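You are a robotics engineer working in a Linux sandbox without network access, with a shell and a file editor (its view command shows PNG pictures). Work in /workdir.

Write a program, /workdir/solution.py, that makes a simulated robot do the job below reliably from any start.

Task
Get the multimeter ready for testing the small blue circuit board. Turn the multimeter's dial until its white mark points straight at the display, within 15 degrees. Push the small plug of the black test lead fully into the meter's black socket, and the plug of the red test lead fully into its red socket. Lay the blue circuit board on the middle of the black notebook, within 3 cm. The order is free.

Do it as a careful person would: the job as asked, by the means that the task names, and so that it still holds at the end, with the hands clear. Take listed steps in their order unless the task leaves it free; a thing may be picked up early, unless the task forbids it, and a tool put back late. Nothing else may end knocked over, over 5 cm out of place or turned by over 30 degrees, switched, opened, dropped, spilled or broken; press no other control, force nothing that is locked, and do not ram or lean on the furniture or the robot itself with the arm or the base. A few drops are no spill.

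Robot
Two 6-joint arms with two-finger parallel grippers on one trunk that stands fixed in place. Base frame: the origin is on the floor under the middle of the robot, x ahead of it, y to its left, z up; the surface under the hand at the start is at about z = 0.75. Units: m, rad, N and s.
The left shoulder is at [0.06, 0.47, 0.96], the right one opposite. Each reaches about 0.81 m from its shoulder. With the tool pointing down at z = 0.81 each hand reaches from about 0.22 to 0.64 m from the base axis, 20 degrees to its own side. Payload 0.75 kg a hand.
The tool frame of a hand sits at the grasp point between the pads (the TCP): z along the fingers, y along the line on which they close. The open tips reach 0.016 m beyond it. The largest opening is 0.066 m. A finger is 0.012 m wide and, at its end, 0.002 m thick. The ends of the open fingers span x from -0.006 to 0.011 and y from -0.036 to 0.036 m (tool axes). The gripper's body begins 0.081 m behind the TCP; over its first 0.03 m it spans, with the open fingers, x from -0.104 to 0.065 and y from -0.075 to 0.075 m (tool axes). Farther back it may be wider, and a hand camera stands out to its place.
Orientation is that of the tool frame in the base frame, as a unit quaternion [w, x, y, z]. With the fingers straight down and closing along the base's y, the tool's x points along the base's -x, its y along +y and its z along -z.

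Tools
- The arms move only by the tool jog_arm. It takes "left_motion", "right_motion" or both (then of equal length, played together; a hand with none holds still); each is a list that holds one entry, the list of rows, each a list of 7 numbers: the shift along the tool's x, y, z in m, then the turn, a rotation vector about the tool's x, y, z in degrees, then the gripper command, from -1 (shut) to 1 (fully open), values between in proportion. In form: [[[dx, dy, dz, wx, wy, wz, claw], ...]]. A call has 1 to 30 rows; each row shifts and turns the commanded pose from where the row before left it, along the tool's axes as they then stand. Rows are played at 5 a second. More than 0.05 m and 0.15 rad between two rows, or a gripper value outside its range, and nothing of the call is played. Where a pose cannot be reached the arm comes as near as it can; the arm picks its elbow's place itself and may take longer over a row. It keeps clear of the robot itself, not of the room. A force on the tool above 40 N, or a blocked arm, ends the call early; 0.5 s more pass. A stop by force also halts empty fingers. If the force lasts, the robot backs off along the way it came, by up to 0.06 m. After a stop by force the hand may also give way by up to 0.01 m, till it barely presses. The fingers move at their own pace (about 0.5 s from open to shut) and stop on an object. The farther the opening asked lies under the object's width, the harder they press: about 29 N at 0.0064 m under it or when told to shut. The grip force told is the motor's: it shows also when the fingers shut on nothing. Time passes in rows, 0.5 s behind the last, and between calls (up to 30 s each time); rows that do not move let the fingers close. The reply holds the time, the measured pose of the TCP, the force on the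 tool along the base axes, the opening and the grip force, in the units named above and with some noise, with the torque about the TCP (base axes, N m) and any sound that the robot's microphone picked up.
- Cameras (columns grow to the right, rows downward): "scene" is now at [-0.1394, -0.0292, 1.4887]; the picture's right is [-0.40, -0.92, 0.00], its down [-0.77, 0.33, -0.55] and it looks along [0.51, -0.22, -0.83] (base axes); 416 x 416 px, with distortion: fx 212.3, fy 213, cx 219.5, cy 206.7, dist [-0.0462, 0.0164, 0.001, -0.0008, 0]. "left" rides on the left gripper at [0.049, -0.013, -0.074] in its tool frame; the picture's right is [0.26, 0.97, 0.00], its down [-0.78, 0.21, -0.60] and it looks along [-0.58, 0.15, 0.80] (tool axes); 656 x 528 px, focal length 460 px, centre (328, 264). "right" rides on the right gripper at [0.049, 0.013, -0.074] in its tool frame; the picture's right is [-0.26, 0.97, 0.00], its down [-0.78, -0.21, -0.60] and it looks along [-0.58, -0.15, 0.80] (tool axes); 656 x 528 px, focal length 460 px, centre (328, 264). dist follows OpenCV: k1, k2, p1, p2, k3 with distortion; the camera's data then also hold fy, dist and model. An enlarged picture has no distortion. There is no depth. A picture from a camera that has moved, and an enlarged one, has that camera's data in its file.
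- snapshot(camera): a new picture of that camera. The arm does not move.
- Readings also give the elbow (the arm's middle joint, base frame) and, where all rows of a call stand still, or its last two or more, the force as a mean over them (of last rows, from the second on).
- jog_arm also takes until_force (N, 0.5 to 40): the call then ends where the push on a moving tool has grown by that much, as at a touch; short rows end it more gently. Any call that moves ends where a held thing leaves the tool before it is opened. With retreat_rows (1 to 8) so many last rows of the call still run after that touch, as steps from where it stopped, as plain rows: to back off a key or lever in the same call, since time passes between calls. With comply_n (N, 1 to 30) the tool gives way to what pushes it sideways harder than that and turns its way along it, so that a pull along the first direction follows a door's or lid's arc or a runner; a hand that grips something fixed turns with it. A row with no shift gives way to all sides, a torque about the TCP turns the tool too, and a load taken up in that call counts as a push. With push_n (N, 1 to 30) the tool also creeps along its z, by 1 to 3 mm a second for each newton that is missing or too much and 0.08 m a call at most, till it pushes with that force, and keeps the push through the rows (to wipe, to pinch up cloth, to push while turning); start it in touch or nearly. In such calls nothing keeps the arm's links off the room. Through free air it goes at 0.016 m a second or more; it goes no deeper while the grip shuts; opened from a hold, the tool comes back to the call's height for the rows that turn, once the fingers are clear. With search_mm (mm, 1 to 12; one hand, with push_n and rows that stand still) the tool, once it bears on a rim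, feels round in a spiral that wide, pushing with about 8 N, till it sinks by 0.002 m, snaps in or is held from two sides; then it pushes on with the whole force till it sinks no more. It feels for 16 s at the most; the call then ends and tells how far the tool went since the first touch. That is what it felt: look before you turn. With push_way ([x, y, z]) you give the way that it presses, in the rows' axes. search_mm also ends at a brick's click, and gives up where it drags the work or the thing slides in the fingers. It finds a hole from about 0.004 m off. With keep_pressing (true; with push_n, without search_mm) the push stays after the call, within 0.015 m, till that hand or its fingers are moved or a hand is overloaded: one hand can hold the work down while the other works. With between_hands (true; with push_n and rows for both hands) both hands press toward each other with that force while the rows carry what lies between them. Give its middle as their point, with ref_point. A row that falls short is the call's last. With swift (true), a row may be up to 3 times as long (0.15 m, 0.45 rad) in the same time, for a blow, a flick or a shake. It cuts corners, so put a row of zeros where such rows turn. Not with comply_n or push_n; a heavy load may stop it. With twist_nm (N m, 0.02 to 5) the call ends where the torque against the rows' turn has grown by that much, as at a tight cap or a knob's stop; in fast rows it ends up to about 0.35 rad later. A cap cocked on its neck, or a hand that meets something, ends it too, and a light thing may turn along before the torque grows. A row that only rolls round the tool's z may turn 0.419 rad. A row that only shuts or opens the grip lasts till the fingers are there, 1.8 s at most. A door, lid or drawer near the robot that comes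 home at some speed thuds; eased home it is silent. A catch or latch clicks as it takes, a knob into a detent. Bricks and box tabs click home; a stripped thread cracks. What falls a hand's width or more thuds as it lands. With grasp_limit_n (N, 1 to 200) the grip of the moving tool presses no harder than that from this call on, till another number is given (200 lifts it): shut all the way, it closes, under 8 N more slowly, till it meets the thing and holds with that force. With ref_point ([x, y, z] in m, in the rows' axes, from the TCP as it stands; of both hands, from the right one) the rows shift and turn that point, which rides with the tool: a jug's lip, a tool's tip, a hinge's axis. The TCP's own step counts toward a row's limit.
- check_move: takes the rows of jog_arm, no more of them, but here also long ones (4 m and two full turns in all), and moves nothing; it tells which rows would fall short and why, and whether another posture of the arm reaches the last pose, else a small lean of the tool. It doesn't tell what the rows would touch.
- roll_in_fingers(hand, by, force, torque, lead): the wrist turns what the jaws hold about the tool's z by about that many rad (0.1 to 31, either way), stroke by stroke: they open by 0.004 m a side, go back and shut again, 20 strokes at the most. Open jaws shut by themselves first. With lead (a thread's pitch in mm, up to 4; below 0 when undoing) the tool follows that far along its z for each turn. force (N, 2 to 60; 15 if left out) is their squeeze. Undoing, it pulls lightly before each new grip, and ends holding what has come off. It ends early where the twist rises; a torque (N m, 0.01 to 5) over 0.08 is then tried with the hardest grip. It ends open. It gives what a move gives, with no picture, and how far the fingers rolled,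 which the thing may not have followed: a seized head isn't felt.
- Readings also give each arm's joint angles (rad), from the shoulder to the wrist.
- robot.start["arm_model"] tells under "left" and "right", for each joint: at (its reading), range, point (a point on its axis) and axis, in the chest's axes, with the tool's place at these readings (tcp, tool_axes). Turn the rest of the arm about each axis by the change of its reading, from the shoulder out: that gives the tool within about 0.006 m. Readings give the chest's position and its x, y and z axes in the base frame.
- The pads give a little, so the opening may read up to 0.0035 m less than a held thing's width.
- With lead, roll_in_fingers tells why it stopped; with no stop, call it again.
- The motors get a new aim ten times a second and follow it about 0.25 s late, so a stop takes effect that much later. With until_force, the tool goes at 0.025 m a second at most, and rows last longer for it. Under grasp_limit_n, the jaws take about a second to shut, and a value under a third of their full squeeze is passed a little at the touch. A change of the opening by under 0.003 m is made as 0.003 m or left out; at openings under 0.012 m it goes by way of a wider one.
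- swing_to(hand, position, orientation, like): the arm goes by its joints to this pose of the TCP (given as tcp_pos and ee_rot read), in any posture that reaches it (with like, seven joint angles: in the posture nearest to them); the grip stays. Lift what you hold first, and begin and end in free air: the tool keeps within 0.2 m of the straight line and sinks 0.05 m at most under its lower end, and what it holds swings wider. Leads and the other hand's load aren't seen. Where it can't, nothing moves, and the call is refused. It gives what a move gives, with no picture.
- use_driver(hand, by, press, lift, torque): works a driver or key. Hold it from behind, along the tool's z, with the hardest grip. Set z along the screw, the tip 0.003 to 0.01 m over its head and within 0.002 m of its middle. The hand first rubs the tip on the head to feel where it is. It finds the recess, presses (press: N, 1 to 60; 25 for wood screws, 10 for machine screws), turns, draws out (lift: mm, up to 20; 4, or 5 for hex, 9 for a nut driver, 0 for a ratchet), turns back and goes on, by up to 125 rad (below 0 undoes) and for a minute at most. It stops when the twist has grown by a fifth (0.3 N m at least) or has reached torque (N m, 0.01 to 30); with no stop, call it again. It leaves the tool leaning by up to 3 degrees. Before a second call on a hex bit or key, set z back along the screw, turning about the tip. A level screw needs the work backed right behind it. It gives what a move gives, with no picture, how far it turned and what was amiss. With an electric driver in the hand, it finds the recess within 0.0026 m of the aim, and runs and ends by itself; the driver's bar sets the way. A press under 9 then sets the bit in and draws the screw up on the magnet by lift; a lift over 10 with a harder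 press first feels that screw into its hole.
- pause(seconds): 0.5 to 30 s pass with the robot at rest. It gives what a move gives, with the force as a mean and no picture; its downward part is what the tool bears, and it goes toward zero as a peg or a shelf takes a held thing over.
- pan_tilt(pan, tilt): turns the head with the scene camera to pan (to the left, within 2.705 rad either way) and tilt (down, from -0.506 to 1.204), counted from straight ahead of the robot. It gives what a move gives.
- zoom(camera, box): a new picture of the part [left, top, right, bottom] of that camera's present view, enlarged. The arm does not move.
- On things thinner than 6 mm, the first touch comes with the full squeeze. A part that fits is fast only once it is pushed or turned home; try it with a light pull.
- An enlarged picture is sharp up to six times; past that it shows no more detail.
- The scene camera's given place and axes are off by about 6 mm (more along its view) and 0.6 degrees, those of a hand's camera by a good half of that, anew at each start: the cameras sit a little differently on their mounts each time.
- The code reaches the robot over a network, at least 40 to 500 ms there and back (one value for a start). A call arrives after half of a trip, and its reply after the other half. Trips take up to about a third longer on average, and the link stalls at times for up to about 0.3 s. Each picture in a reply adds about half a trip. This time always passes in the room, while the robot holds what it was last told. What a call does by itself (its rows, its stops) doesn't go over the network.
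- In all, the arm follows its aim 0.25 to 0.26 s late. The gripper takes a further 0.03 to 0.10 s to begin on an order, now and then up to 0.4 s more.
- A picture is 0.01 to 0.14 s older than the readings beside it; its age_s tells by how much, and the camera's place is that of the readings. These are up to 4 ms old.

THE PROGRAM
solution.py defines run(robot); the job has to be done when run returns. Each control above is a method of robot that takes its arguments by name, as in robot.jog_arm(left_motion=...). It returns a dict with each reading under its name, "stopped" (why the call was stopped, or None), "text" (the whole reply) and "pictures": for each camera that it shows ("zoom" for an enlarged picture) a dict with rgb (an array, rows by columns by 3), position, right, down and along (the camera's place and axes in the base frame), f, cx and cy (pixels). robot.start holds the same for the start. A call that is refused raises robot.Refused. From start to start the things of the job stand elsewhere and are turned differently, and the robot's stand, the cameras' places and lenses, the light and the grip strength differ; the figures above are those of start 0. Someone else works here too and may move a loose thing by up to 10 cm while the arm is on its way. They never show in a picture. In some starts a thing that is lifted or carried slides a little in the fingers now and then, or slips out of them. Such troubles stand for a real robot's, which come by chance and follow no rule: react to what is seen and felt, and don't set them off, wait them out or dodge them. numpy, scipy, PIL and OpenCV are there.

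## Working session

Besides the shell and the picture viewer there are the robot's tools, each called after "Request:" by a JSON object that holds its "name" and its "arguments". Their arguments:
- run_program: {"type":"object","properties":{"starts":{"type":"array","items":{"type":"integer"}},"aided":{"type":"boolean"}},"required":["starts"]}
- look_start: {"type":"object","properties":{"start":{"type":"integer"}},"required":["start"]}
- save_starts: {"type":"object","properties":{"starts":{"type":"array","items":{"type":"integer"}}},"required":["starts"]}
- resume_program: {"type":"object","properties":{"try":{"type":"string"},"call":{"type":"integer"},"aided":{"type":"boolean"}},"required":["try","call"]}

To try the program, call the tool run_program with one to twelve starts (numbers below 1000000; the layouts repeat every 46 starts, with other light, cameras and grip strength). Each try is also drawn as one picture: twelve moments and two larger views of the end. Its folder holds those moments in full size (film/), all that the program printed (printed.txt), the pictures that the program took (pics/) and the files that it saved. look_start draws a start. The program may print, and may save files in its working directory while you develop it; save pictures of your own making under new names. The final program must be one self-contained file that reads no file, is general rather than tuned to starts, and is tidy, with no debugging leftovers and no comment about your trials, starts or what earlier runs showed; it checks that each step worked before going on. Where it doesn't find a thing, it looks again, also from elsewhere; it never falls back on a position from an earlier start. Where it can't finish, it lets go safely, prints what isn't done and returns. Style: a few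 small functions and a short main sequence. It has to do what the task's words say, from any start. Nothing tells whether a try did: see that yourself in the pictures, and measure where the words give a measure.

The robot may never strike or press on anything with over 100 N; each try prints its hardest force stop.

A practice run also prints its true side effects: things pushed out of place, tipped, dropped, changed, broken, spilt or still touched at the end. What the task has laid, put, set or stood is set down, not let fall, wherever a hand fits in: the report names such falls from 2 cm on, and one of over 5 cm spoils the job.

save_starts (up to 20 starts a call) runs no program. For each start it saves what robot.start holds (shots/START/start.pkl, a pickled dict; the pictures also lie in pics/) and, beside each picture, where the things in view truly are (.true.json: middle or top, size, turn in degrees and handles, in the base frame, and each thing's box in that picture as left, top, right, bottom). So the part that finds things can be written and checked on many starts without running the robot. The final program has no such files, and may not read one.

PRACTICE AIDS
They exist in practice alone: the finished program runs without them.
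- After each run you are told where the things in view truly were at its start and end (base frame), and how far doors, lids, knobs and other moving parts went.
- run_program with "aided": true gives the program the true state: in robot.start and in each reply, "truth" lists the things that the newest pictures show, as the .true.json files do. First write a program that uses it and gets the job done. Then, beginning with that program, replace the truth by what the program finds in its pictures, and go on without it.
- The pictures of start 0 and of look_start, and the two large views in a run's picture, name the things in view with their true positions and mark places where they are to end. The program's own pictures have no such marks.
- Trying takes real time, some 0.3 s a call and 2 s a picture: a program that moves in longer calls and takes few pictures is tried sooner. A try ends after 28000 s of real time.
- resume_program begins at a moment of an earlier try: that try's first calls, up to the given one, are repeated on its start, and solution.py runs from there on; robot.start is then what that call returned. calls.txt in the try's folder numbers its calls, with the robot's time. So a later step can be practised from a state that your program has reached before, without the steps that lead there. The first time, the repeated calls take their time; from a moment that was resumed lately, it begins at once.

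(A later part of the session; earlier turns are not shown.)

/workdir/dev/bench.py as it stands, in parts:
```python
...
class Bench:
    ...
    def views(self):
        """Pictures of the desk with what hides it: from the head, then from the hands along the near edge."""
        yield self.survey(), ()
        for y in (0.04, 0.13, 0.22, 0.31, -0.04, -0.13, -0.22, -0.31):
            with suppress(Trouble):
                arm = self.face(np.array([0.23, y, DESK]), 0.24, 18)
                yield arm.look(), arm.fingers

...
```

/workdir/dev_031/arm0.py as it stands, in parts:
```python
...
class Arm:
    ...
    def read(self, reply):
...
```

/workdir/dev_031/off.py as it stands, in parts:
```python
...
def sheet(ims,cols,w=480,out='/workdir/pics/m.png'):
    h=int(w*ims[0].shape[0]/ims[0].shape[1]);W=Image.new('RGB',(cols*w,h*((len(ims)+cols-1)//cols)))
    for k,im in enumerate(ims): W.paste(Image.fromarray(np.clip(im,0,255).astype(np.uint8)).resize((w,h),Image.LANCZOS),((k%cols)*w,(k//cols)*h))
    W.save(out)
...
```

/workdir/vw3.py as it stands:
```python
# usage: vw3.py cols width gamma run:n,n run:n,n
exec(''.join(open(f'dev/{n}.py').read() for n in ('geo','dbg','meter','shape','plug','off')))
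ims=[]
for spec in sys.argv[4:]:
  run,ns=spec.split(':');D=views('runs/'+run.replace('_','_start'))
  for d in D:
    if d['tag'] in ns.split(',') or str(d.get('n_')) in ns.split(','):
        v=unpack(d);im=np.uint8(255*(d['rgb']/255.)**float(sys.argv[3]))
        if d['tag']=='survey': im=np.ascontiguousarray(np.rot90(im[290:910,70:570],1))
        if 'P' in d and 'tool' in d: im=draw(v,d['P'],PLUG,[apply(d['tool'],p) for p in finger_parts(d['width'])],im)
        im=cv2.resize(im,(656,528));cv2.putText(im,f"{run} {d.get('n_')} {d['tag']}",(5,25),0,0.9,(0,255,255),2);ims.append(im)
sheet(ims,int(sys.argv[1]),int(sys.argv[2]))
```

Request:
{"name": "run_program", "arguments": {"starts": [8,12,13,14,10,16,17,18], "aided": true}}

```text
start 8: the program ran to its end; ended at 351 s after 196 calls; force stops 0; side effects: none; picture: runs/035_start8/film.png
truly, at the start (base frame, m): range dial middle [0.352, 0.066, 0.78], turned to 45.0 degrees (shut 0.0, open 270.0); test lead plug middle [0.384, -0.009, 0.757], turned 13.0 degrees; multimeter middle [0.348, 0.067, 0.763], turned 82.0 degrees; salvaged circuit board middle [0.291, -0.024, 0.754], turned -119.0 degrees; notebook middle [0.574, 0.005, 0.756], turned 92.0 degrees; test probe middle [0.342, -0.16, 0.755], turned -89.0 degrees; test lead middle [0.291, 0.249, 0.741]; test lead middle [0.26, 0.084, 0.752]; spare circuit board middle [0.42, -0.14, 0.754], turned -90.0 degrees; test probe middle [0.398, 0.29, 0.755], turned -90.0 degrees; small battery middle [0.529, 0.238, 0.759], turned -78.0 degrees; small battery middle [0.511, 0.296, 0.759], turned -87.0 degrees; case screw middle [0.552, 0.157, 0.756], turned 50.0 degrees; small battery middle [0.545, 0.295, 0.759], turned -91.0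 degrees; ruler middle [0.476, -0.26, 0.751], turned -90.0 degrees; case screw middle [0.566, 0.147, 0.756], turned -50.0 degrees
truly, at the end (base frame, m): range dial middle [0.343, 0.067, 0.78], turned to 135.0 degrees (shut 0.0, open 270.0); test lead plug middle [0.392, 0.067, 0.784], turned 85.0 degrees; multimeter middle [0.339, 0.067, 0.763], turned 81.0 degrees; test lead plug middle [0.373, 0.076, 0.784], turned -9.0 degrees; salvaged circuit board middle [0.57, 0.005, 0.767], turned 134.0 degrees; notebook middle [0.574, 0.005, 0.756], turned 92.0 degrees; steel parts dish middle [0.35, -0.38, 0.771], turned -90.0 degrees; test lead middle [0.316, 0.228, 0.757]; test probe middle [0.398, 0.29, 0.755], turned -90.0 degrees; test probe middle [0.337, -0.144, 0.755], turned -85.0 degrees; ruler middle [0.476, -0.26, 0.751], turned -90.0 degrees; test lead middle [0.304, 0.071, 0.768]; spare circuit board middle [0.42, -0.14, 0.754], turned -90.0 degrees; small battery middle [0.511, 0.296, 0.759], turned -87.0 degrees; power resistor middle [0.536, -0.308, 0.758], turned -84.0 degrees; small battery middle [0.529, 0.238, 0.759], turned -78.0 degrees
truly, parts that move: range dial turns from 0 (shut) to 270 (open) degrees: 45 at the start, 44.4 to 135 on the way, 135 at the end
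All done.
PLAN black 1.28 right flip 180 tilt 32 swing -90
PUSH right 0.009 18 True
PLAN red 0.66 left flip 0 tilt 2 swing 0
PUSH left 0.073 26 True

start 12: the program ran to its end; ended at 332 s after 196 calls; force stops 0; side effects: none; picture: runs/035_start12/film.png
truly, at the start (base frame, m): range dial middle [0.442, -0.011, 0.78], turned to 45.0 degrees (shut 0.0, open 270.0); test lead plug middle [0.391, -0.122, 0.757], turned 53.0 degrees; multimeter middle [0.442, -0.007, 0.763], turned -1.0 degrees; test lead plug middle [0.297, 0.095, 0.757], turned 104.0 degrees; salvaged circuit board middle [0.435, -0.119, 0.754], turned 0.0 degrees; notebook middle [0.64, -0.118, 0.756], turned 94.0 degrees; test probe middle [0.342, -0.26, 0.755], turned -90.0 degrees; spare circuit board middle [0.42, -0.24, 0.754], turned -90.0 degrees; test lead middle [0.323, -0.005, 0.753]; test lead middle [0.351, 0.17, 0.752]; ruler middle [0.476, -0.36, 0.751], turned -90.0 degrees; glass fuse middle [0.542, -0.303, 0.757], turned -98.0 degrees; test probe middle [0.402, 0.19, 0.755], turned -90.0 degrees; blown fuse middle [0.582, -0.304, 0.757], turned -88.0 degrees; steel parts dish middle [0.35, -0.48, 0.771], turned -90.0 degrees; power resistor middle [0.536, -0.408, 0.758], turned -84.0 degrees
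truly, at the end (base frame, m): range dial middle [0.444, -0.009, 0.78], turned to 135.0 degrees (shut 0.0, open 270.0); test lead plug middle [0.453, -0.063, 0.784], turned 58.0 degrees; multimeter middle [0.444, -0.005, 0.763], turned -2.0 degrees; test lead plug middle [0.454, -0.039, 0.784], turned -62.0 degrees; salvaged circuit board middle [0.644, -0.112, 0.767], turned 31.0 degrees; notebook middle [0.64, -0.118, 0.756], turned 94.0 degrees; test probe middle [0.342, -0.26, 0.755], turned -90.0 degrees; steel parts dish middle [0.35, -0.48, 0.771], turned -90.0 degrees; test lead middle [0.368, 0.166, 0.756]; test probe middle [0.402, 0.19, 0.755], turned -90.0 degrees; spare circuit board middle [0.42, -0.24, 0.754], turned -90.0 degrees; ruler middle [0.476, -0.36, 0.751], turned -90.0 degrees; small battery middle [0.511, 0.196, 0.759], turned -87.0 degrees; glass fuse middle [0.542, -0.303, 0.757], turned -98.0 degrees; small battery middle [0.545, 0.195, 0.759], turned -91.0 degrees; test lead middle [0.337, 0.001, 0.754]
truly, parts that move: range dial turns from 0 (shut) to 270 (open) degrees: 45 at the start, 44.9 to 135 on the way, 135 at the end
All done.
PLAN black 0.44 right flip 180 tilt 12 swing -30
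PUSH right 0.05 14 True
PLAN red 1.3 left flip 180 tilt 32 swing 30
PUSH left 0.055 6 True

start 13: the program ran to its end; ended at 451 s after 258 calls; force stops 0; side effects: none; picture: runs/035_start13/film.png
truly, at the start (base frame, m): range dial middle [0.417, -0.006, 0.78], turned to 45.0 degrees (shut 0.0, open 270.0); multimeter middle [0.416, -0.002, 0.763], turned 12.0 degrees; test lead plug middle [0.34, 0.117, 0.757], turned -165.0 degrees; salvaged circuit board middle [0.401, -0.131, 0.754], turned 86.0 degrees; notebook middle [0.626, -0.076, 0.756], turned 14.0 degrees; test probe middle [0.34, -0.21, 0.756], turned -90.0 degrees; spare circuit board middle [0.42, -0.19, 0.754], turned -90.0 degrees; test probe middle [0.398, 0.24, 0.755], turned -90.0 degrees; test lead middle [0.417, 0.245, 0.753]; small battery middle [0.529, 0.188, 0.759], turned -78.0 degrees; case screw middle [0.552, 0.108, 0.756], turned 50.0 degrees; ruler middle [0.476, -0.31, 0.751], turned -90.0 degrees; small battery middle [0.511, 0.246, 0.759], turned -87.0 degrees; case screw middle [0.566, 0.097, 0.756], turned -50.0 degrees; glass fuse middle [0.542, -0.252, 0.757], turned -98.0 degrees; test lead middle [0.222, -0.036, 0.68]
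truly, at the end (base frame, m): range dial middle [0.415, -0.009, 0.78], turned to 135.0 degrees (shut 0.0, open 270.0); test lead plug middle [0.436, -0.059, 0.784], turned 86.0 degrees; multimeter middle [0.414, -0.005, 0.763], turned 10.0 degrees; test lead plug middle [0.432, -0.035, 0.784], turned -69.0 degrees; salvaged circuit board middle [0.618, -0.073, 0.767], turned 34.0 degrees; notebook middle [0.626, -0.076, 0.756], turned 14.0 degrees; steel parts dish middle [0.35, -0.43, 0.771], turned -90.0 degrees; test probe middle [0.339, -0.21, 0.756], turned -86.0 degrees; test probe middle [0.398, 0.24, 0.755], turned -90.0 degrees; test lead middle [0.424, 0.231, 0.756]; spare circuit board middle [0.42, -0.19, 0.754], turned -90.0 degrees; ruler middle [0.476, -0.31, 0.751], turned -90.0 degrees; small battery middle [0.511, 0.246, 0.759], turned -87.0 degrees; test lead middle [0.26, -0.05, 0.727]; power resistor middle [0.536, -0.358, 0.758], turned -84.0 degrees; small battery middle [0.545, 0.245, 0.759], turned -91.0 degrees
truly, parts that move: range dial turns from 0 (shut) to 270 (open) degrees: 45 at the start, 45 to 135 on the way, 135 at the end
All done.
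PLAN red 0.76 left flip 180 tilt 32 swing 15
PUSH left 0.071 34 False
PUSH left 0.062 34 False
PUSH left 0.03 22 True
PLAN black 0.2 right flip 180 tilt 12 swing None
STOPOVER [330.  30. 750.] yaw -120.0 z [0. 0. 1.]
PLAN black 1.12 right flip 180 tilt 22 swing -15
PUSH right 0.093 6 True

start 14: the program ran to its end; ended at 352 s after 196 calls; force stops 0; side effects: none; picture: runs/035_start14/film.png
truly, at the start (base frame, m): range dial middle [0.351, 0.092, 0.78], turned to 45.0 degrees (shut 0.0, open 270.0); multimeter middle [0.351, 0.096, 0.763], turned 7.0 degrees; salvaged circuit board middle [0.249, -0.098, 0.754], turned -24.0 degrees; notebook middle [0.583, -0.069, 0.756], turned -90.0 degrees; spare circuit board middle [0.37, -0.19, 0.754], turned -90.0 degrees; glass fuse middle [0.492, -0.252, 0.757], turned -98.0 degrees; ruler middle [0.426, -0.31, 0.751], turned -90.0 degrees; test probe middle [0.292, -0.21, 0.755], turned -90.0 degrees; blown fuse middle [0.532, -0.254, 0.757], turned -88.0 degrees; test lead middle [0.287, 0.109, 0.752]; glass fuse middle [0.572, -0.255, 0.757], turned -78.0 degrees; power resistor middle [0.486, -0.358, 0.758], turned -84.0 degrees; parts tray middle [0.535, -0.32, 0.758], turned -92.0 degrees; test probe middle [0.351, 0.24, 0.756], turned -90.0 degrees; power resistor middle [0.53, -0.36, 0.758], turned -89.0 degrees; small battery middle [0.479, 0.188, 0.759], turned -78.0 degrees
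truly, at the end (base frame, m): range dial middle [0.351, 0.096, 0.78], turned to 135.0 degrees (shut 0.0, open 270.0); test lead plug middle [0.365, 0.048, 0.784], turned 23.0 degrees; multimeter middle [0.351, 0.1, 0.763], turned 6.0 degrees; test lead plug middle [0.368, 0.07, 0.784], turned -83.0 degrees; salvaged circuit board middle [0.578, -0.063, 0.767], turned -143.0 degrees; notebook middle [0.583, -0.069, 0.756], turned -90.0 degrees; steel parts dish middle [0.3, -0.43, 0.771], turned -90.0 degrees; test probe middle [0.351, 0.24, 0.756], turned -90.0 degrees; test probe middle [0.294, -0.162, 0.755], turned -96.0 degrees; test lead middle [0.291, 0.144, 0.757]; spare circuit board middle [0.37, -0.19, 0.754], turned -90.0 degrees; ruler middle [0.426, -0.31, 0.751], turned -90.0 degrees; small battery middle [0.461, 0.246, 0.759], turned -87.0 degrees; power resistor middle [0.486, -0.358, 0.758], turned -84.0 degrees; glass fuse middle [0.492, -0.252, 0.757], turned -98.0 degrees; small battery middle [0.495, 0.245, 0.759], turned -91.0 degrees
truly, parts that move: range dial turns from 0 (shut) to 270 (open) degrees: 45 at the start, 44.7 to 135.2 on the way, 135 at the end
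All done.
PLAN black 0.55 left flip 180 tilt 12 swing -75
PUSH left 0.08 22 True
PLAN red 2.31 left flip 180 tilt 2 swing 0
PUSH left 0.082 14 True

start 10: the program ran to its end; ended at 403 s after 204 calls; force stops 0; side effects: none; picture: runs/035_start10/film.png
truly, at the start (base frame, m): range dial middle [0.432, -0.008, 0.78], turned to 45.0 degrees (shut 0.0, open 270.0); multimeter middle [0.428, -0.008, 0.763], turned 91.0 degrees; salvaged circuit board middle [0.356, -0.157, 0.754], turned -37.0 degrees; notebook middle [0.647, -0.083, 0.756], turned -91.0 degrees; test probe middle [0.342, -0.26, 0.755], turned -89.0 degrees; spare circuit board middle [0.42, -0.24, 0.754], turned -90.0 degrees; test lead middle [0.315, 0.203, 0.754]; test probe middle [0.398, 0.19, 0.755], turned -90.0 degrees; test lead middle [0.248, 0.033, 0.73]; small battery middle [0.529, 0.138, 0.759], turned -78.0 degrees; small battery middle [0.511, 0.196, 0.759], turned -87.0 degrees; case screw middle [0.552, 0.058, 0.756], turned 50.0 degrees; small battery middle [0.545, 0.195, 0.759], turned -91.0 degrees; case screw middle [0.566, 0.047, 0.756], turned -50.0 degrees; battery tray middle [0.56, 0.17, 0.758], turned -88.0 degrees; small battery middle [0.574, 0.139, 0.759], turned -98.0 degrees
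truly, at the end (base frame, m): range dial middle [0.428, -0.008, 0.78], turned to 135.0 degrees (shut 0.0, open 270.0); test lead plug middle [0.479, 0.011, 0.784], turned -120.0 degrees; multimeter middle [0.424, -0.008, 0.763], turned 90.0 degrees; test lead plug middle [0.461, 0.001, 0.784], turned 78.0 degrees; salvaged circuit board middle [0.642, -0.084, 0.767], turned -56.0 degrees; notebook middle [0.647, -0.083, 0.756], turned -91.0 degrees; test probe middle [0.342, -0.26, 0.755], turned -89.0 degrees; steel parts dish middle [0.35, -0.48, 0.771], turned -90.0 degrees; spare circuit board middle [0.42, -0.24, 0.754], turned -90.0 degrees; test probe middle [0.398, 0.19, 0.755], turned -90.0 degrees; ruler middle [0.476, -0.36, 0.751], turned -90.0 degrees; test lead middle [0.415, 0.111, 0.761]; small battery middle [0.511, 0.196, 0.759], turned -87.0 degrees; glass fuse middle [0.542, -0.302, 0.757], turned -98.0 degrees; power resistor middle [0.536, -0.408, 0.758], turned -84.0 degrees; small battery middle [0.545, 0.195, 0.759], turned -91.0 degrees
truly, parts that move: range dial turns from 0 (shut) to 270 (open) degrees: 45 at the start, 44.5 to 135.8 on the way, 135 at the end
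All done.
PLAN black 2.0 right flip 0 tilt 22 swing 60
PUSH right 0.032 6 True
PLAN red 2.8 left flip 0 tilt 32 swing 90
PUSH left 0.076 22 True

start 16: the program ran to its end; ended at 417 s after 230 calls; force stops 0; side effects: none; picture: runs/035_start16/film.png
truly, at the start (base frame, m): range dial middle [0.456, 0.066, 0.78], turned to 45.0 degrees (shut 0.0, open 270.0); multimeter middle [0.457, 0.07, 0.763], turned -21.0 degrees; test lead plug middle [0.36, 0.056, 0.757], turned 179.0 degrees; salvaged circuit board middle [0.448, -0.077, 0.754], turned 137.0 degrees; notebook middle [0.632, -0.077, 0.756], turned -1.0 degrees; test probe middle [0.391, -0.21, 0.756], turned -90.0 degrees; spare circuit board middle [0.47, -0.19, 0.754], turned -90.0 degrees; ruler middle [0.526, -0.31, 0.751], turned -90.0 degrees; steel parts dish middle [0.4, -0.43, 0.771], turned -90.0 degrees; glass fuse middle [0.592, -0.253, 0.757], turned -98.0 degrees; power resistor middle [0.586, -0.358, 0.758], turned -84.0 degrees; blown fuse middle [0.632, -0.254, 0.757], turned -88.0 degrees; test lead middle [0.272, -0.046, 0.681]; test lead middle [0.413, 0.198, 0.759]; parts tray middle [0.635, -0.32, 0.758], turned -92.0 degrees; power resistor middle [0.63, -0.36, 0.758], turned -89.0 degrees
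truly, at the end (base frame, m): range dial middle [0.453, 0.066, 0.78], turned to 135.0 degrees (shut 0.0, open 270.0); test lead plug middle [0.446, 0.012, 0.784], turned 55.0 degrees; multimeter middle [0.455, 0.07, 0.763], turned -21.0 degrees; test lead plug middle [0.451, 0.034, 0.784], turned -52.0 degrees; salvaged circuit board middle [0.619, -0.085, 0.767], turned 125.0 degrees; notebook middle [0.632, -0.077, 0.756], turned -1.0 degrees; steel parts dish middle [0.4, -0.43, 0.771], turned -90.0 degrees; test probe middle [0.392, -0.21, 0.755], turned -89.0 degrees; test lead middle [0.415, 0.202, 0.762]; test probe middle [0.452, 0.24, 0.755], turned -90.0 degrees; spare circuit board middle [0.47, -0.19, 0.754], turned -90.0 degrees; ruler middle [0.526, -0.31, 0.751], turned -90.0 degrees; test lead middle [0.296, -0.046, 0.714]; small battery middle [0.561, 0.246, 0.759], turned -87.0 degrees; power resistor middle [0.586, -0.358, 0.758], turned -84.0 degrees; glass fuse middle [0.592, -0.253, 0.757], turned -98.0 degrees
truly, parts that move: range dial turns from 0 (shut) to 270 (open) degrees: 45 at the start, 44.6 to 135.1 on the way, 135 at the end
Trying again: the plug is not in the fingers.
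All done.
PLAN red 0.98 left flip 180 tilt 12 swing 60
PUSH left 0.037 14 True
PLAN black 0.73 right flip 180 tilt 32 swing -15
PLAN black 0.73 right flip 180 tilt 32 swing -15
PUSH right 0.079 30 True

start 17: the program ran to its end; ended at 1063 s after 483 calls; force stops 0; side effects: none; picture: runs/035_start17/film.png
truly, at the start (base frame, m): range dial middle [0.376, -0.046, 0.78], turned to 45.0 degrees (shut 0.0, open 270.0); multimeter middle [0.377, -0.042, 0.763], turned -12.0 degrees; salvaged circuit board middle [0.385, -0.175, 0.754], turned -126.0 degrees; notebook middle [0.603, -0.114, 0.756], turned 174.0 degrees; case screw middle [0.502, 0.058, 0.756], turned 50.0 degrees; test lead middle [0.242, 0.12, 0.748]; case screw middle [0.516, 0.047, 0.756], turned -50.0 degrees; small battery middle [0.479, 0.138, 0.759], turned -78.0 degrees; test probe middle [0.348, 0.19, 0.755], turned -90.0 degrees; screw tray middle [0.525, 0.05, 0.756], turned -94.0 degrees; case screw middle [0.529, 0.056, 0.756], turned 5.0 degrees; spare circuit board middle [0.37, -0.24, 0.754], turned -90.0 degrees; case screw middle [0.543, 0.044, 0.756], turned -10.0 degrees; small battery middle [0.461, 0.196, 0.759], turned -87.0 degrees; test lead middle [0.189, -0.027, 0.728]; small battery middle [0.524, 0.139, 0.759], turned -98.0 degrees
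truly, at the end (base frame, m): range dial middle [0.376, -0.053, 0.78], turned to 135.0 degrees (shut 0.0, open 270.0); test lead plug middle [0.376, -0.108, 0.784], turned 62.0 degrees; multimeter middle [0.376, -0.049, 0.763], turned -13.0 degrees; salvaged circuit board middle [0.597, -0.106, 0.767], turned -145.0 degrees; notebook middle [0.603, -0.114, 0.756], turned 174.0 degrees; test probe middle [0.292, -0.26, 0.755], turned -89.0 degrees; spare circuit board middle [0.37, -0.24, 0.754], turned -90.0 degrees; steel parts dish middle [0.3, -0.48, 0.771], turned -90.0 degrees; test probe middle [0.348, 0.19, 0.755], turned -90.0 degrees; ruler middle [0.426, -0.36, 0.751], turned -90.0 degrees; glass fuse middle [0.492, -0.302, 0.757], turned -98.0 degrees; test lead middle [0.241, 0.114, 0.744]; power resistor middle [0.486, -0.408, 0.758], turned -84.0 degrees; small battery middle [0.461, 0.196, 0.759], turned -87.0 degrees; computer tower middle [0.601, 0.417, 0.935], turned -90.0 degrees; small battery middle [0.495, 0.195, 0.759], turned -91.0 degrees
truly, parts that move: range dial turns from 0 (shut) to 270 (open) degrees: 45 at the start, 44.9 to 135 on the way, 135 at the end; computer power button slides from 0 (shut) to 2 (open) mm: -0 at the start, -0 to -0 on the way, -0 at the end
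Trying again: the red plug was not found.
Trying again: the red plug was not found.
Trying again: the red plug was not found.
Trying again: the red plug is out of reach.
Trying again: the red plug is out of reach.
Trying again: the red plug was not found.
Trying again: the red plug was not found.
Trying again: the red plug was not found.
Trying again: the red plug was not found.
Trying again: the red plug is not where it was seen.
Not done: the red plug.
PLAN black 0.34 right flip 0 tilt 12 swing -60
PUSH right 0.05 34 False
STOPOVER [ 390. -180.  750.] yaw 150.0 z [0. 0. 1.]
PLAN black 0.23 right flip 180 tilt 12 swing -15
PUSH right 0.145 10 True
PLAN red 3.37 left flip 0 tilt -22 swing 15

start 18: the program ran to its end; ended at 306 s after 187 calls; force stops 0; side effects: none; picture: runs/035_start18/film.png
truly, at the start (base frame, m): range dial middle [0.363, 0.082, 0.78], turned to 45.0 degrees (shut 0.0, open 270.0); multimeter middle [0.361, 0.085, 0.763], turned 33.0 degrees; salvaged circuit board middle [0.377, -0.037, 0.754], turned -62.0 degrees; notebook middle [0.579, -0.075, 0.756], turned 91.0 degrees; spare circuit board middle [0.37, -0.14, 0.754], turned -90.0 degrees; test probe middle [0.291, -0.16, 0.756], turned -90.0 degrees; glass fuse middle [0.492, -0.203, 0.757], turned -98.0 degrees; ruler middle [0.426, -0.26, 0.751], turned -90.0 degrees; test lead middle [0.327, 0.288, 0.758]; test probe middle [0.352, 0.29, 0.755], turned -90.0 degrees; small battery middle [0.479, 0.238, 0.759], turned -78.0 degrees; small battery middle [0.461, 0.296, 0.759], turned -87.0 degrees; blown fuse middle [0.532, -0.204, 0.757], turned -88.0 degrees; small battery middle [0.495, 0.295, 0.759], turned -91.0 degrees; case screw middle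 [0.502, 0.157, 0.756], turned 50.0 degrees; small battery middle [0.524, 0.239, 0.759], turned -98.0 degrees
truly, at the end (base frame, m): range dial middle [0.366, 0.08, 0.78], turned to 135.0 degrees (shut 0.0, open 270.0); test lead plug middle [0.408, 0.043, 0.784], turned 123.0 degrees; multimeter middle [0.364, 0.083, 0.763], turned 35.0 degrees; test lead plug middle [0.394, 0.064, 0.784], turned -57.0 degrees; salvaged circuit board middle [0.578, -0.069, 0.767], turned -52.0 degrees; notebook middle [0.578, -0.076, 0.756], turned 92.0 degrees; steel parts dish middle [0.3, -0.38, 0.771], turned -90.0 degrees; test lead middle [0.337, 0.281, 0.76]; test probe middle [0.352, 0.29, 0.755], turned -90.0 degrees; test probe middle [0.292, -0.16, 0.756], turned -90.0 degrees; ruler middle [0.426, -0.26, 0.751], turned -90.0 degrees; spare circuit board middle [0.37, -0.14, 0.754], turned -90.0 degrees; small battery middle [0.479, 0.238, 0.759], turned -78.0 degrees; power resistor middle [0.486, -0.308, 0.758], turned -84.0 degrees; small battery middle [0.495, 0.295, 0.759], turned -91.0 degrees; battery tray middle [0.51, 0.27, 0.758], turned -88.0 degrees
truly, parts that move: range dial turns from 0 (shut) to 270 (open) degrees: 45 at the start, 44.5 to 135.4 on the way, 135 at the end
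All done.
PLAN red 0.2 left flip 180 tilt 12 swing 0
PUSH left 0.083 10 True
PLAN black 1.62 left flip 0 tilt 2 swing 0
PUSH left 0.055 10 True
```

```bash
cd /workdir; grep -n "see plug\|guess\|TROUBLE\|PLAN\|keep.*\(plug\|survey\)\|plug shut\|STOPOVER\|PUSH" runs/035_start17/log.txt | cut -c1-140 | head -90
```

```text
3:keep 1 survey
41:keep 9 survey
47:PLAN leads 0
48:PLAN board right 0.044 [0. 0. 0.] 0.062 [ 383.  -177.9  767.5] yaw -128.0 z [ 0.159  0.204 -0.966] [ 588.  -118.9  780.7] yaw -146.4 z [ 
62:keep 13 survey
65:keep 14 survey
66:guess 0.63 [ 226.  -121.7  750. ] yaw -20.0 z [0. 0. 1.]
68:see plug black (0,) 1.69 [ 241.3 -119.2  752.8] yaw 166.8 z [-0.119 -0.134  0.984]
69:keep 15 plug
70:PLAN black 0.34 right flip 0 tilt 12 swing -60
72:see plug black (0,) 1.42 [ 243.7 -121.5  752.7] yaw 163.7 z [-0.119 -0.004  0.993]
73:keep 16 plug
77:see plug black (0,) 1.62 [ 243.9 -121.8  752.6] yaw 163.9 z [-0.119 -0.005  0.993]
78:keep 17 plug
80:plug shut None [ 243.6 -120.1  776.4] yaw -15.7 z [-0.198  0.063 -0.978] [-4.4 -6.1  3.9] [0.23, -0.3, -0.07] 0.0077 33.3 []
113:PUSH right 0.05 34 False
122:STOPOVER [ 390. -180.  750.] yaw 150.0 z [0. 0. 1.]
130:keep 30 survey
131:guess 0.64 [ 380.1 -186.1  750. ] yaw 140.0 z [0. 0. 1.]
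133:see plug black (0,) 1.86 [ 384.6 -180.3  751.5] yaw 145.4 z [0.002 0.011 1.   ]
134:keep 31 plug
135:PLAN black 0.23 right flip 180 tilt 12 swing -15
137:see plug black (0,) 1.87 [ 385.2 -178.6  751. ] yaw 145.4 z [-0.019  0.02   1.   ]
138:keep 32 plug
141:see plug black (0,) 2.13 [ 385.  -178.5  750.9] yaw 145.2 z [-0.     0.007  1.   ]
142:keep 33 plug
144:plug shut None [ 384.6 -178.7  772.8] yaw 145.4 z [ 0.168 -0.121 -0.978] [-6.4 -5.7  3.4] [0.01, -0.08, 0.04] 0.0077 32.7 []
175:PUSH right 0.145 10 True
186:keep 47 survey
187:guess 0.64 [341.7 159.  750. ] yaw -100.0 z [0. 0. 1.]
207:see plug red (0,) 0.51 [349.3 171.4 749.4] yaw 93.1 z [-0.157 -0.006  0.988]
208:keep 52 plug
209:guess 0.56 [341.  221.5 750. ] yaw 100.0 z [0. 0. 1.]
210:guess 0.54 [517.8 133.2 750. ] yaw 80.0 z [0. 0. 1.]
212:guess 0.56 [347.4 164.9 750. ] yaw -100.0 z [0. 0. 1.]
213:guess 0.39 [ 399.2 -116.3  750. ] yaw 120.0 z [0. 0. 1.]
214:guess 0.28 [273.1  44.9 750. ] yaw 40.0 z [0. 0. 1.]
216:guess 0.59 [347.7 225.8 750. ] yaw 100.0 z [0. 0. 1.]
217:guess 0.57 [347. 165. 750.] yaw 100.0 z [0. 0. 1.]
218:guess 0.51 [347.7 191.  750. ] yaw -100.0 z [0. 0. 1.]
220:guess 0.66 [347.7 166.  750. ] yaw -100.0 z [0. 0. 1.]
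221:guess 0.57 [347.7 220.2 750. ] yaw 100.0 z [0. 0. 1.]
222:guess 0.51 [347.  189.2 750. ] yaw -100.0 z [0. 0. 1.]
224:guess 0.58 [347.7 167.4 750. ] yaw -100.0 z [0. 0. 1.]
225:guess 0.55 [347.7 230.2 750. ] yaw 100.0 z [0. 0. 1.]
226:guess 0.48 [482.8 136.6 750. ] yaw -100.0 z [0. 0. 1.]
229:guess 0.64 [176.5 -35.3 750. ] yaw -20.0 z [0. 0. 1.]
230:guess 0.58 [348.  156.3 750. ] yaw -100.0 z [0. 0. 1.]
231:guess 0.56 [348.7 208.7 750. ] yaw 100.0 z [0. 0. 1.]
233:guess 0.31 [292.7  55.9 750. ] yaw 80.0 z [0. 0. 1.]
234:guess 0.29 [296.   68.1 750. ] yaw -100.0 z [0. 0. 1.]
235:guess 0.26 [399.7 -95.5 750. ] yaw 160.0 z [0. 0. 1.]
237:guess 0.44 [397.8 -79.8 750. ] yaw -120.0 z [0. 0. 1.]
238:guess 0.2 [274.1  33.7 750. ] yaw 20.0 z [0. 0. 1.]
239:guess 0.19 [254.5  27.8 750. ] yaw 0.0 z [0. 0. 1.]
241:TROUBLE the red plug was not found
243:keep 53 survey
245:keep 54 survey
246:guess 0.64 [341.7 159.  750. ] yaw -100.0 z [0. 0. 1.]
248:see plug red (0,) 0.56 [346.1 171.6 749.6] yaw 94.1 z [0.302 0.085 0.95 ]
249:see plug red (-35, 35) 0.63 [345.7 170.7 748.6] yaw 94.9 z [0.3   0.132 0.945]
250:see plug red (-90, 90) 0.84 [337.4 171.2 757.7] yaw 90.8 z [ 0.962  0.013 -0.274]
251:keep 55 plug
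252:guess 0.56 [341.  221.5 750. ] yaw 100.0 z [0. 0. 1.]
254:see plug red (0,) 0.61 [347.5 228.6 749.9] yaw 87.6 z [-0.326 -0.035  0.945]
255:see plug red (-35, 35) 1.09 [334.3 228.2 756.9] yaw 86.3 z [ 0.875 -0.014  0.485]
256:see plug red (-90, 90) 0.76 [357.1 222.4 759.1] yaw 87.7 z [-0.897  0.08  -0.435]
257:keep 56 plug
258:guess 0.54 [517.8 133.2 750. ] yaw 80.0 z [0. 0. 1.]
260:guess 0.5 [478.9 135.5 750. ] yaw 100.0 z [0. 0. 1.]
261:guess 0.49 [479.1 136.6 750. ] yaw 100.0 z [0. 0. 1.]
262:guess 0.48 [525.1 137.6 750. ] yaw 80.0 z [0. 0. 1.]
264:guess 0.57 [347.  227.1 750. ] yaw 100.0 z [0. 0. 1.]
265:guess 0.51 [346.3 182.8 750. ] yaw -100.0 z [0. 0. 1.]
266:guess 0.39 [ 402.3 -126.   750. ] yaw 140.0 z [0. 0. 1.]
268:guess 0.6 [347.  166.7 750. ] yaw -100.0 z [0. 0. 1.]
269:guess 0.54 [347. 226. 750.] yaw 100.0 z [0. 0. 1.]
270:guess 0.48 [346.3 190.9 750. ] yaw -100.0 z [0. 0. 1.]
272:guess 0.64 [347.7 167.8 750. ] yaw -100.0 z [0. 0. 1.]
273:guess 0.57 [185.4 -42.1 750. ] yaw 180.0 z [0. 0. 1.]
274:guess 0.53 [347.  206.5 750. ] yaw 100.0 z [0. 0. 1.]
277:guess 0.48 [473.1 128.1 750. ] yaw 100.0 z [0. 0. 1.]
278:guess 0.48 [473.6 127.8 750. ] yaw 100.0 z [0. 0. 1.]
279:guess 0.47 [516.  140.1 750. ] yaw -80.0 z [0. 0. 1.]
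281:guess 0.59 [349.  149.5 750. ] yaw 100.0 z [0. 0. 1.]
282:guess 0.53 [350.  193.2 750. ] yaw 100.0 z [0. 0. 1.]
283:guess 0.48 [347.2 198.9 750. ] yaw -80.0 z [0. 0. 1.]
285:guess 0.61 [350.6 147.6 750. ] yaw 100.0 z [0. 0. 1.]
286:guess 0.44 [401.5 -75.4 750. ] yaw -120.0 z [0. 0. 1.]
287:guess 0.24 [292.9  46.9 750. ] yaw 80.0 z [0. 0. 1.]
```

```bash
cd /workdir; grep -B22 -A3 "TROUBLE" runs/035_start16/log.txt | cut -c1-170
```

```text
  travel left 0.84 [423.9  66.4 847.7] yaw -172.5 z [ 0.116 -0.129 -0.985]
sight 39 [452.6  62.6 776.1] yaw -20.9 z [ 0.002 -0.004  1.   ]
keep 33 sight
SEATED red 1.61 [ 0.7  0.2  1.2 -0.2  0.9 -1.3]
keep 34 seated
  travel left 0.81 [ 250.  320. 1000.] yaw 135.0 z [ 0. -0. -1.]
keep 35 survey
guess 0.63 [261.3 -57.5 750. ] yaw -40.0 z [0. 0. 1.]
  travel right 0.81 [272.2 -63.3 812.6] yaw -116.0 z [-0.15  -0.307 -0.94 ]
see plug black (0,) 1.52 [264.4 -54.3 752.1] yaw -36.9 z [0.002 0.011 1.   ]
keep 36 plug
PLAN black 0.73 right flip 180 tilt 32 swing -15
  travel right 0.81 [269.2 -57.9 805.8] yaw -36.9 z [-0.424  0.318 -0.848]
see plug black (0,) 1.75 [266.3 -56.6 751.4] yaw -36.7 z [-0.009  0.009  1.   ]
keep 37 plug
   glide [-1.7  3.3 -0.4] [ -7.9   5.   18.6 -13.5   5.9  -4.9]
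   nudge [ 1.7 -3.3  0.4] [-1.  -0.  -2.5] [ -8.2   5.   16.5 -11.5   8.1 -11.3]
see plug black (0,) 2.13 [266.8 -57.2 751.5] yaw -36.7 z [-0.013  0.016  1.   ]
keep 38 plug
   glide [0.  2.7 1.2] [ -9.2   6.4  17.7 -10.9   8.   -9. ]
   nudge [-0.  -2.7 -1.2] [ 0.9  0.2 -0. ] [ -6.4   5.9  16.7 -16.9   9.9   1.2]
plug shut None [272.3 -60.8 775.3] yaw -35.5 z [-0.424  0.311 -0.851] [-4.7 -3.9  5. ] [0.2, -0.22, -0.17] 0.0055 33.0 []
TROUBLE the plug is not in the fingers
  travel right 0.81 [272.5 -60.5 790.2] yaw -35.3 z [-0.422  0.312 -0.851]
   glide [-1.1  0.7 -0.2] [ -3.9   7.   12.1 -13.9   7.2   3.2]
  travel right 0.81 [ 250. -320. 1000.] yaw -135.0 z [ 0.  0. -1.]
```

```bash
cd /workdir; grep -n "see plug\|TROUBLE\|PLAN\|keep.*plug" runs/035_start17/log.txt | cut -c1-120 | sed -n '28,200p' | grep -A1 "TROUBLE\|PLAN\| 1\.[0-9]* \[" | head -60; ls runs/035_start17/pics | sed -n '45,75p' | tr '\n' ' '; python3 - <<'E'
exec(''.join(open(f'dev/{n}.py').read() for n in ('geo','dbg','meter','shape','plug','held','off')))
S=set()
for d in views('runs/035_start17'):
    for t in d['truth'] or []:
        if 'plug' in t['name'] and (tuple(t['centre']),t['yaw'],t['tilt']) not in S: S.add((tuple(t['centre']),t['yaw'],t['tilt']));print(d['n_'],t['centre'],t['yaw'],t['tilt'])
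E
```

```text
290:TROUBLE the red plug was not found
297:see plug red (0,) 0.52 [347.9 175.7 751.5] yaw 88.8 z [-0.15  -0.35   0.925]
--
308:see plug red (-90, 90) 1.07 [536.  152.2 755.9] yaw -98.6 z [-0.961  0.145 -0.234]
309:keep 61 plug
335:TROUBLE the red plug was not found
342:see plug red (0,) 0.49 [344.8 175.4 750. ] yaw 83.2 z [-0.048 -0.17   0.984]
--
347:see plug red (-35, 35) 1.05 [334.7 193.7 753.2] yaw -98.7 z [ 0.659 -0.002  0.752]
348:see plug red (-90, 90) 0.59 [361.3 231.3 756.7] yaw 96.4 z [-0.95  -0.114 -0.29 ]
--
355:TROUBLE the red plug is out of reach
362:see plug red (0,) 0.63 [345.6 174.3 751.8] yaw 85.7 z [-0.337 -0.157  0.928]
--
375:TROUBLE the red plug is out of reach
395:see plug red (0,) 0.57 [349.4 189.4 751.2] yaw 89.6 z [-0.303 -0.28   0.911]
--
430:TROUBLE the red plug was not found
437:see plug red (0,) 0.54 [344.6 177.6 751.3] yaw 84.9 z [ 0.017 -0.306  0.952]
--
442:see plug red (-35, 35) 1.09 [334.6 228.4 756.3] yaw 87.6 z [ 0.867 -0.009  0.498]
443:see plug red (-90, 90) 0.66 [359.8 231.6 755.4] yaw 91.6 z [-0.974 -0.042 -0.224]
--
477:TROUBLE the red plug was not found
484:see plug red (0,) 0.54 [349.5 190.4 751.2] yaw -79.6 z [-0.268 -0.354  0.896]
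--
495:see plug red (-90, 90) 1.11 [536.5 152.9 755.1] yaw -99.5 z [-0.961  0.146 -0.236]
496:keep 87 plug
522:TROUBLE the red plug was not found
529:see plug red (0,) 0.56 [348.3 170.8 749.2] yaw 97.4 z [0.129 0.116 0.985]
--
542:see plug red (-90, 90) 1.03 [535.9 154.1 756.2] yaw -97.0 z [-0.96   0.143 -0.24 ]
543:keep 92 plug
--
585:TROUBLE the red plug was not found
592:see plug red (0,) 0.55 [348.4 173.5 750.7] yaw 85.7 z [-0.312 -0.14   0.94 ]
--
603:see plug red (0,) 1.01 [525.4 146.9 752.8] yaw -117.2 z [-0.064  0.525  0.848]
604:keep 99 plug
605:PLAN red 3.37 left flip 0 tilt -22 swing 15
607:see plug red (0,) 0.58 [524.9 151.6 749.3] yaw -107.8 z [0.033 0.106 0.994]
--
611:TROUBLE the red plug is not where it was seen
076_zoom.json 076_zoom.png 077_zoom.json 077_zoom.png 078_zoom.json 078_zoom.png 080_scene.json 080_scene.png 081_zoom.json 081_zoom.png 082_zoom.json 082_zoom.png 083_zoom.json 083_zoom.png 086_zoom.json 086_zoom.png 090_zoom.json 090_zoom.png 095_zoom.json 095_zoom.png 100_zoom.json 100_zoom.png 102_zoom.json 102_zoom.png 103_right.json 103_right.png 107_zoom.json 107_zoom.png 108_right.json 108_right.png 110_zoom.json 2 [0.237, -0.117, 0.759] -14.0 7
4 [0.2, -0.03, 0.757] 39.0 0
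18 [0.235, -0.12, 0.786] -15.0 6
19 [0.365, -0.101, 0.821] 17.0 2
21 [0.373, -0.103, 0.795] 17.0 2
22 [0.373, -0.104, 0.794] 17.0 1
23 [0.372, -0.105, 0.79] 17.0 1
25 [0.374, -0.106, 0.784] 18.0 0
27 [0.373, -0.104, 0.803] 9.0 1
28 [0.373, -0.104, 0.802] 9.0 1
29 [0.386, -0.17, 0.787] -40.0 3
31 [0.382, -0.174, 0.757] -33.0 0
34 [0.382, -0.177, 0.783] -33.0 1
35 [0.379, -0.106, 0.82] 62.0 1
36 [0.38, -0.105, 0.82] 62.0 1
37 [0.374, -0.108, 0.795] 63.0 0
39 [0.375, -0.107, 0.79] 63.0 0
40 [0.375, -0.107, 0.79] 62.0 0
41 [0.374, -0.107, 0.785] 62.0 0
43 [0.376, -0.108, 0.786] 62.0 0
44 [0.376, -0.108, 0.786] 62.0 1
45 [0.376, -0.108, 0.784] 62.0 0
50 [0.182, -0.036, 0.758] 35.0 37
```

```bash
cd /workdir; python3 - <<'E'
exec(''.join(open(f'dev/{n}.py').read() for n in ('geo','dbg','meter','shape','plug','held','off')))
import glob
D=views('runs/035_start17');ims=[]
for d in D:
    if d['n_'] in (1,47):
        im=np.ascontiguousarray(np.rot90(d['rgb'][290:910,70:570],1));ims.append(cv2.resize(im,(656,528)))
    if d['n_'] in (4,): ims.append(d['rgb'])
fs=[f for f in sorted(glob.glob('runs/035_start17/pics/*right.png')) if int(f.split('/')[-1][:3])>200][:3]
print(fs)
ims+=[np.array(Image.open(f).convert('RGB')) for f in fs]
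sheet([255*(i/255.)**0.7 for i in ims],3,540)
E
```

```text
['runs/035_start17/pics/224_right.png', 'runs/035_start17/pics/227_right.png', 'runs/035_start17/pics/229_right.png']
```

View /workdir/pics/m.png

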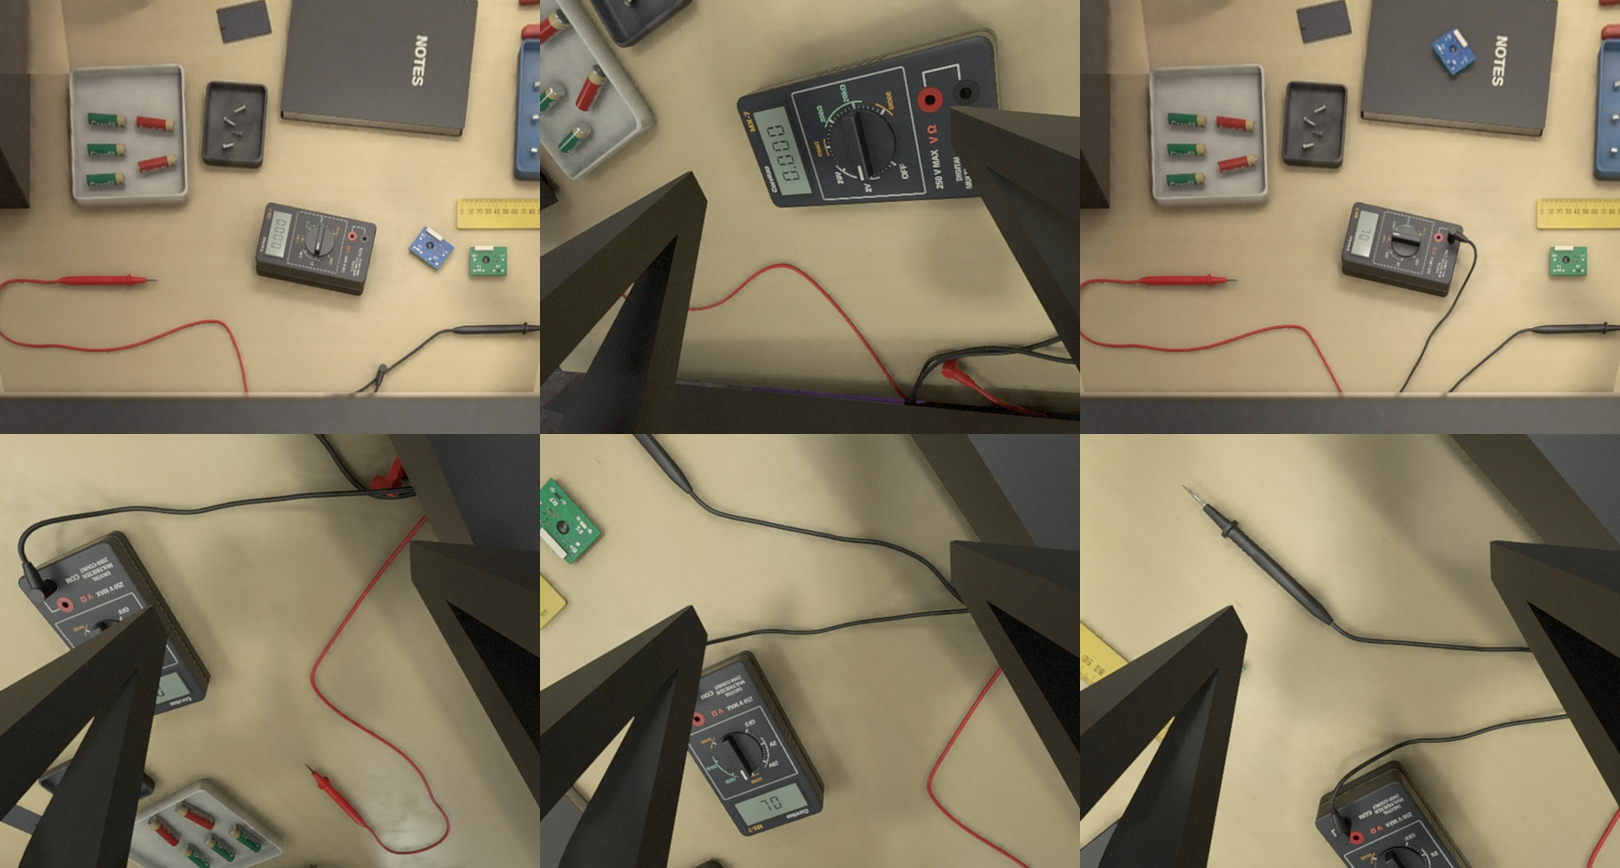

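```bash
cd /workdir; cat > tr.py <<'E'
# prints the true plug poses whenever they change
import sys
exec(''.join(open(f'dev/{n}.py').read() for n in ('geo','dbg','meter','shape','plug','held','off')))
S=set()
lo,hi=(int(sys.argv[2]),int(sys.argv[3])) if len(sys.argv)>2 else (0,999)
for d in views('runs/'+sys.argv[1].replace('_','_start')):
    for t in d['truth'] or []:
        if 'plug' in t['name'] and (tuple(t['centre']),t['yaw'],t['tilt']) not in S:
            S.add((tuple(t['centre']),t['yaw'],t['tilt']))
            if lo<=d['n_']<=hi: print(d['n_'],d['tag'],t['centre'],t['yaw'],t['tilt'])
E
python3 tr.py 035_16 34 48; python3 vw3.py 3 520 0.65 035_16:35,37,38,40,42,43; sed -n '/keep 19 held/,/STOPOVER/p' runs/035_start17/log.txt | grep -v "^keep" | cut -c1-130
```

```text
41 plug [0.262, -0.057, 0.758] 144.0 1
44 held [0.26, -0.059, 0.785] 145.0 1
45 held [0.443, 0.006, 0.819] 55.0 1
47 held [0.447, 0.014, 0.795] 55.0 1
48 sight [0.447, 0.014, 0.796] 55.0 1
sight 37 [376.6 -54.2 776.2] yaw -13.6 z [-0.004  0.002  1.   ]
   glide [-1.2  0.7 -0.3] [-3.5  2.3 17.6  1.1 -0.2 -8.5]
   glide [ 0.5  1.4 -0.1] [-3.7  2.7 11.7  1.1  5.5 -5.8]
see held 1.53 [ 0.1 -0.  -0.1 -1.7 -0.1 -0.5] 0.0077
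glimpse 22 19 [ 0.1  0.2 -0.1  0.1 -0.  -0. ]
  over [-0.7  1.3 10.6  0.3  0.1  0.3]
   nudge [-1.   1.  -4.6] [-0.5 -0.8  0.4] [-2.5  2.9 10.4  2.3  1.8 -7.7]
see held 1.48 [-0.1  0.   0.1 -1.7  0.  -0.5] 0.0077
glimpse 20 16 [-0.1 -0.2 -0.   0.  -0.  -0. ]
  over [ 0.6  2.6  6.6  0.7 -0.3  0.2]
   nudge [-0.1  2.6 -3.1] [ 0.1  0.  -0.1] [-1.5  4.6  6.7  1.4  4.6 -4.3]
   nudge [-0.1 -0.  -2.4] [ 0.3 -0.1  0.8] [-0.5  5.3  8.3  0.8  2.1 -5. ]
  press 6 [ 1.5 -1.7 -0.3] [-10.2  -9.5   8.3] False
  press 10 [ 1.9 -1.5 -0.5] [-1.5  0.1 14.5] False
  press 14 [ 1.9 -1.6 -0.6] [ 9.3 11.8 19.6] False
  press 18 [ 2.  -1.6 -0.6] [10.7 11.8 22.3] False
  press 22 [ 2.  -1.6 -0.7] [ 3.7  1.9 24.5] False
  press 26 [ 2.  -1.7 -0.8] [ 3.6  2.7 26.4] False
  press 30 [ 1.9 -1.7 -1.3] [ 2.2 -3.7 28.7] False
  press 34 [ 0.5 -2.2 -6.3] [ 7.4  1.  29.1] False
PUSH right 0.05 34 False
   glide [ 1.4  1.5 -0.2] [ -4.2 -38.9  11.9   4.4   1.8  -7.4]
   nudge [-1.5 -1.5  0.2] [1.4 1.4 3. ] [ -1.8 -32.7  11.   -1.    6.8  -4.7]
   nudge [-1.4 -1.4 -3. ] [ 0.  -0.6  1.8] [-1.9  8.2  6.7  1.1  7.  -9.1]
see held 1.68 [-1.1  0.3  6.1 -0.5 -1.  -9. ] 0.0077
glimpse 25 19 [ 0.1  0.2 -0.1 -0.   0.  -0. ]
  over [-0.8  3.  18.6  0.6 -1.2 -0. ]
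STOPOVER [ 390. -180.  750.] yaw 150.0 z [0. 0. 1.]
```

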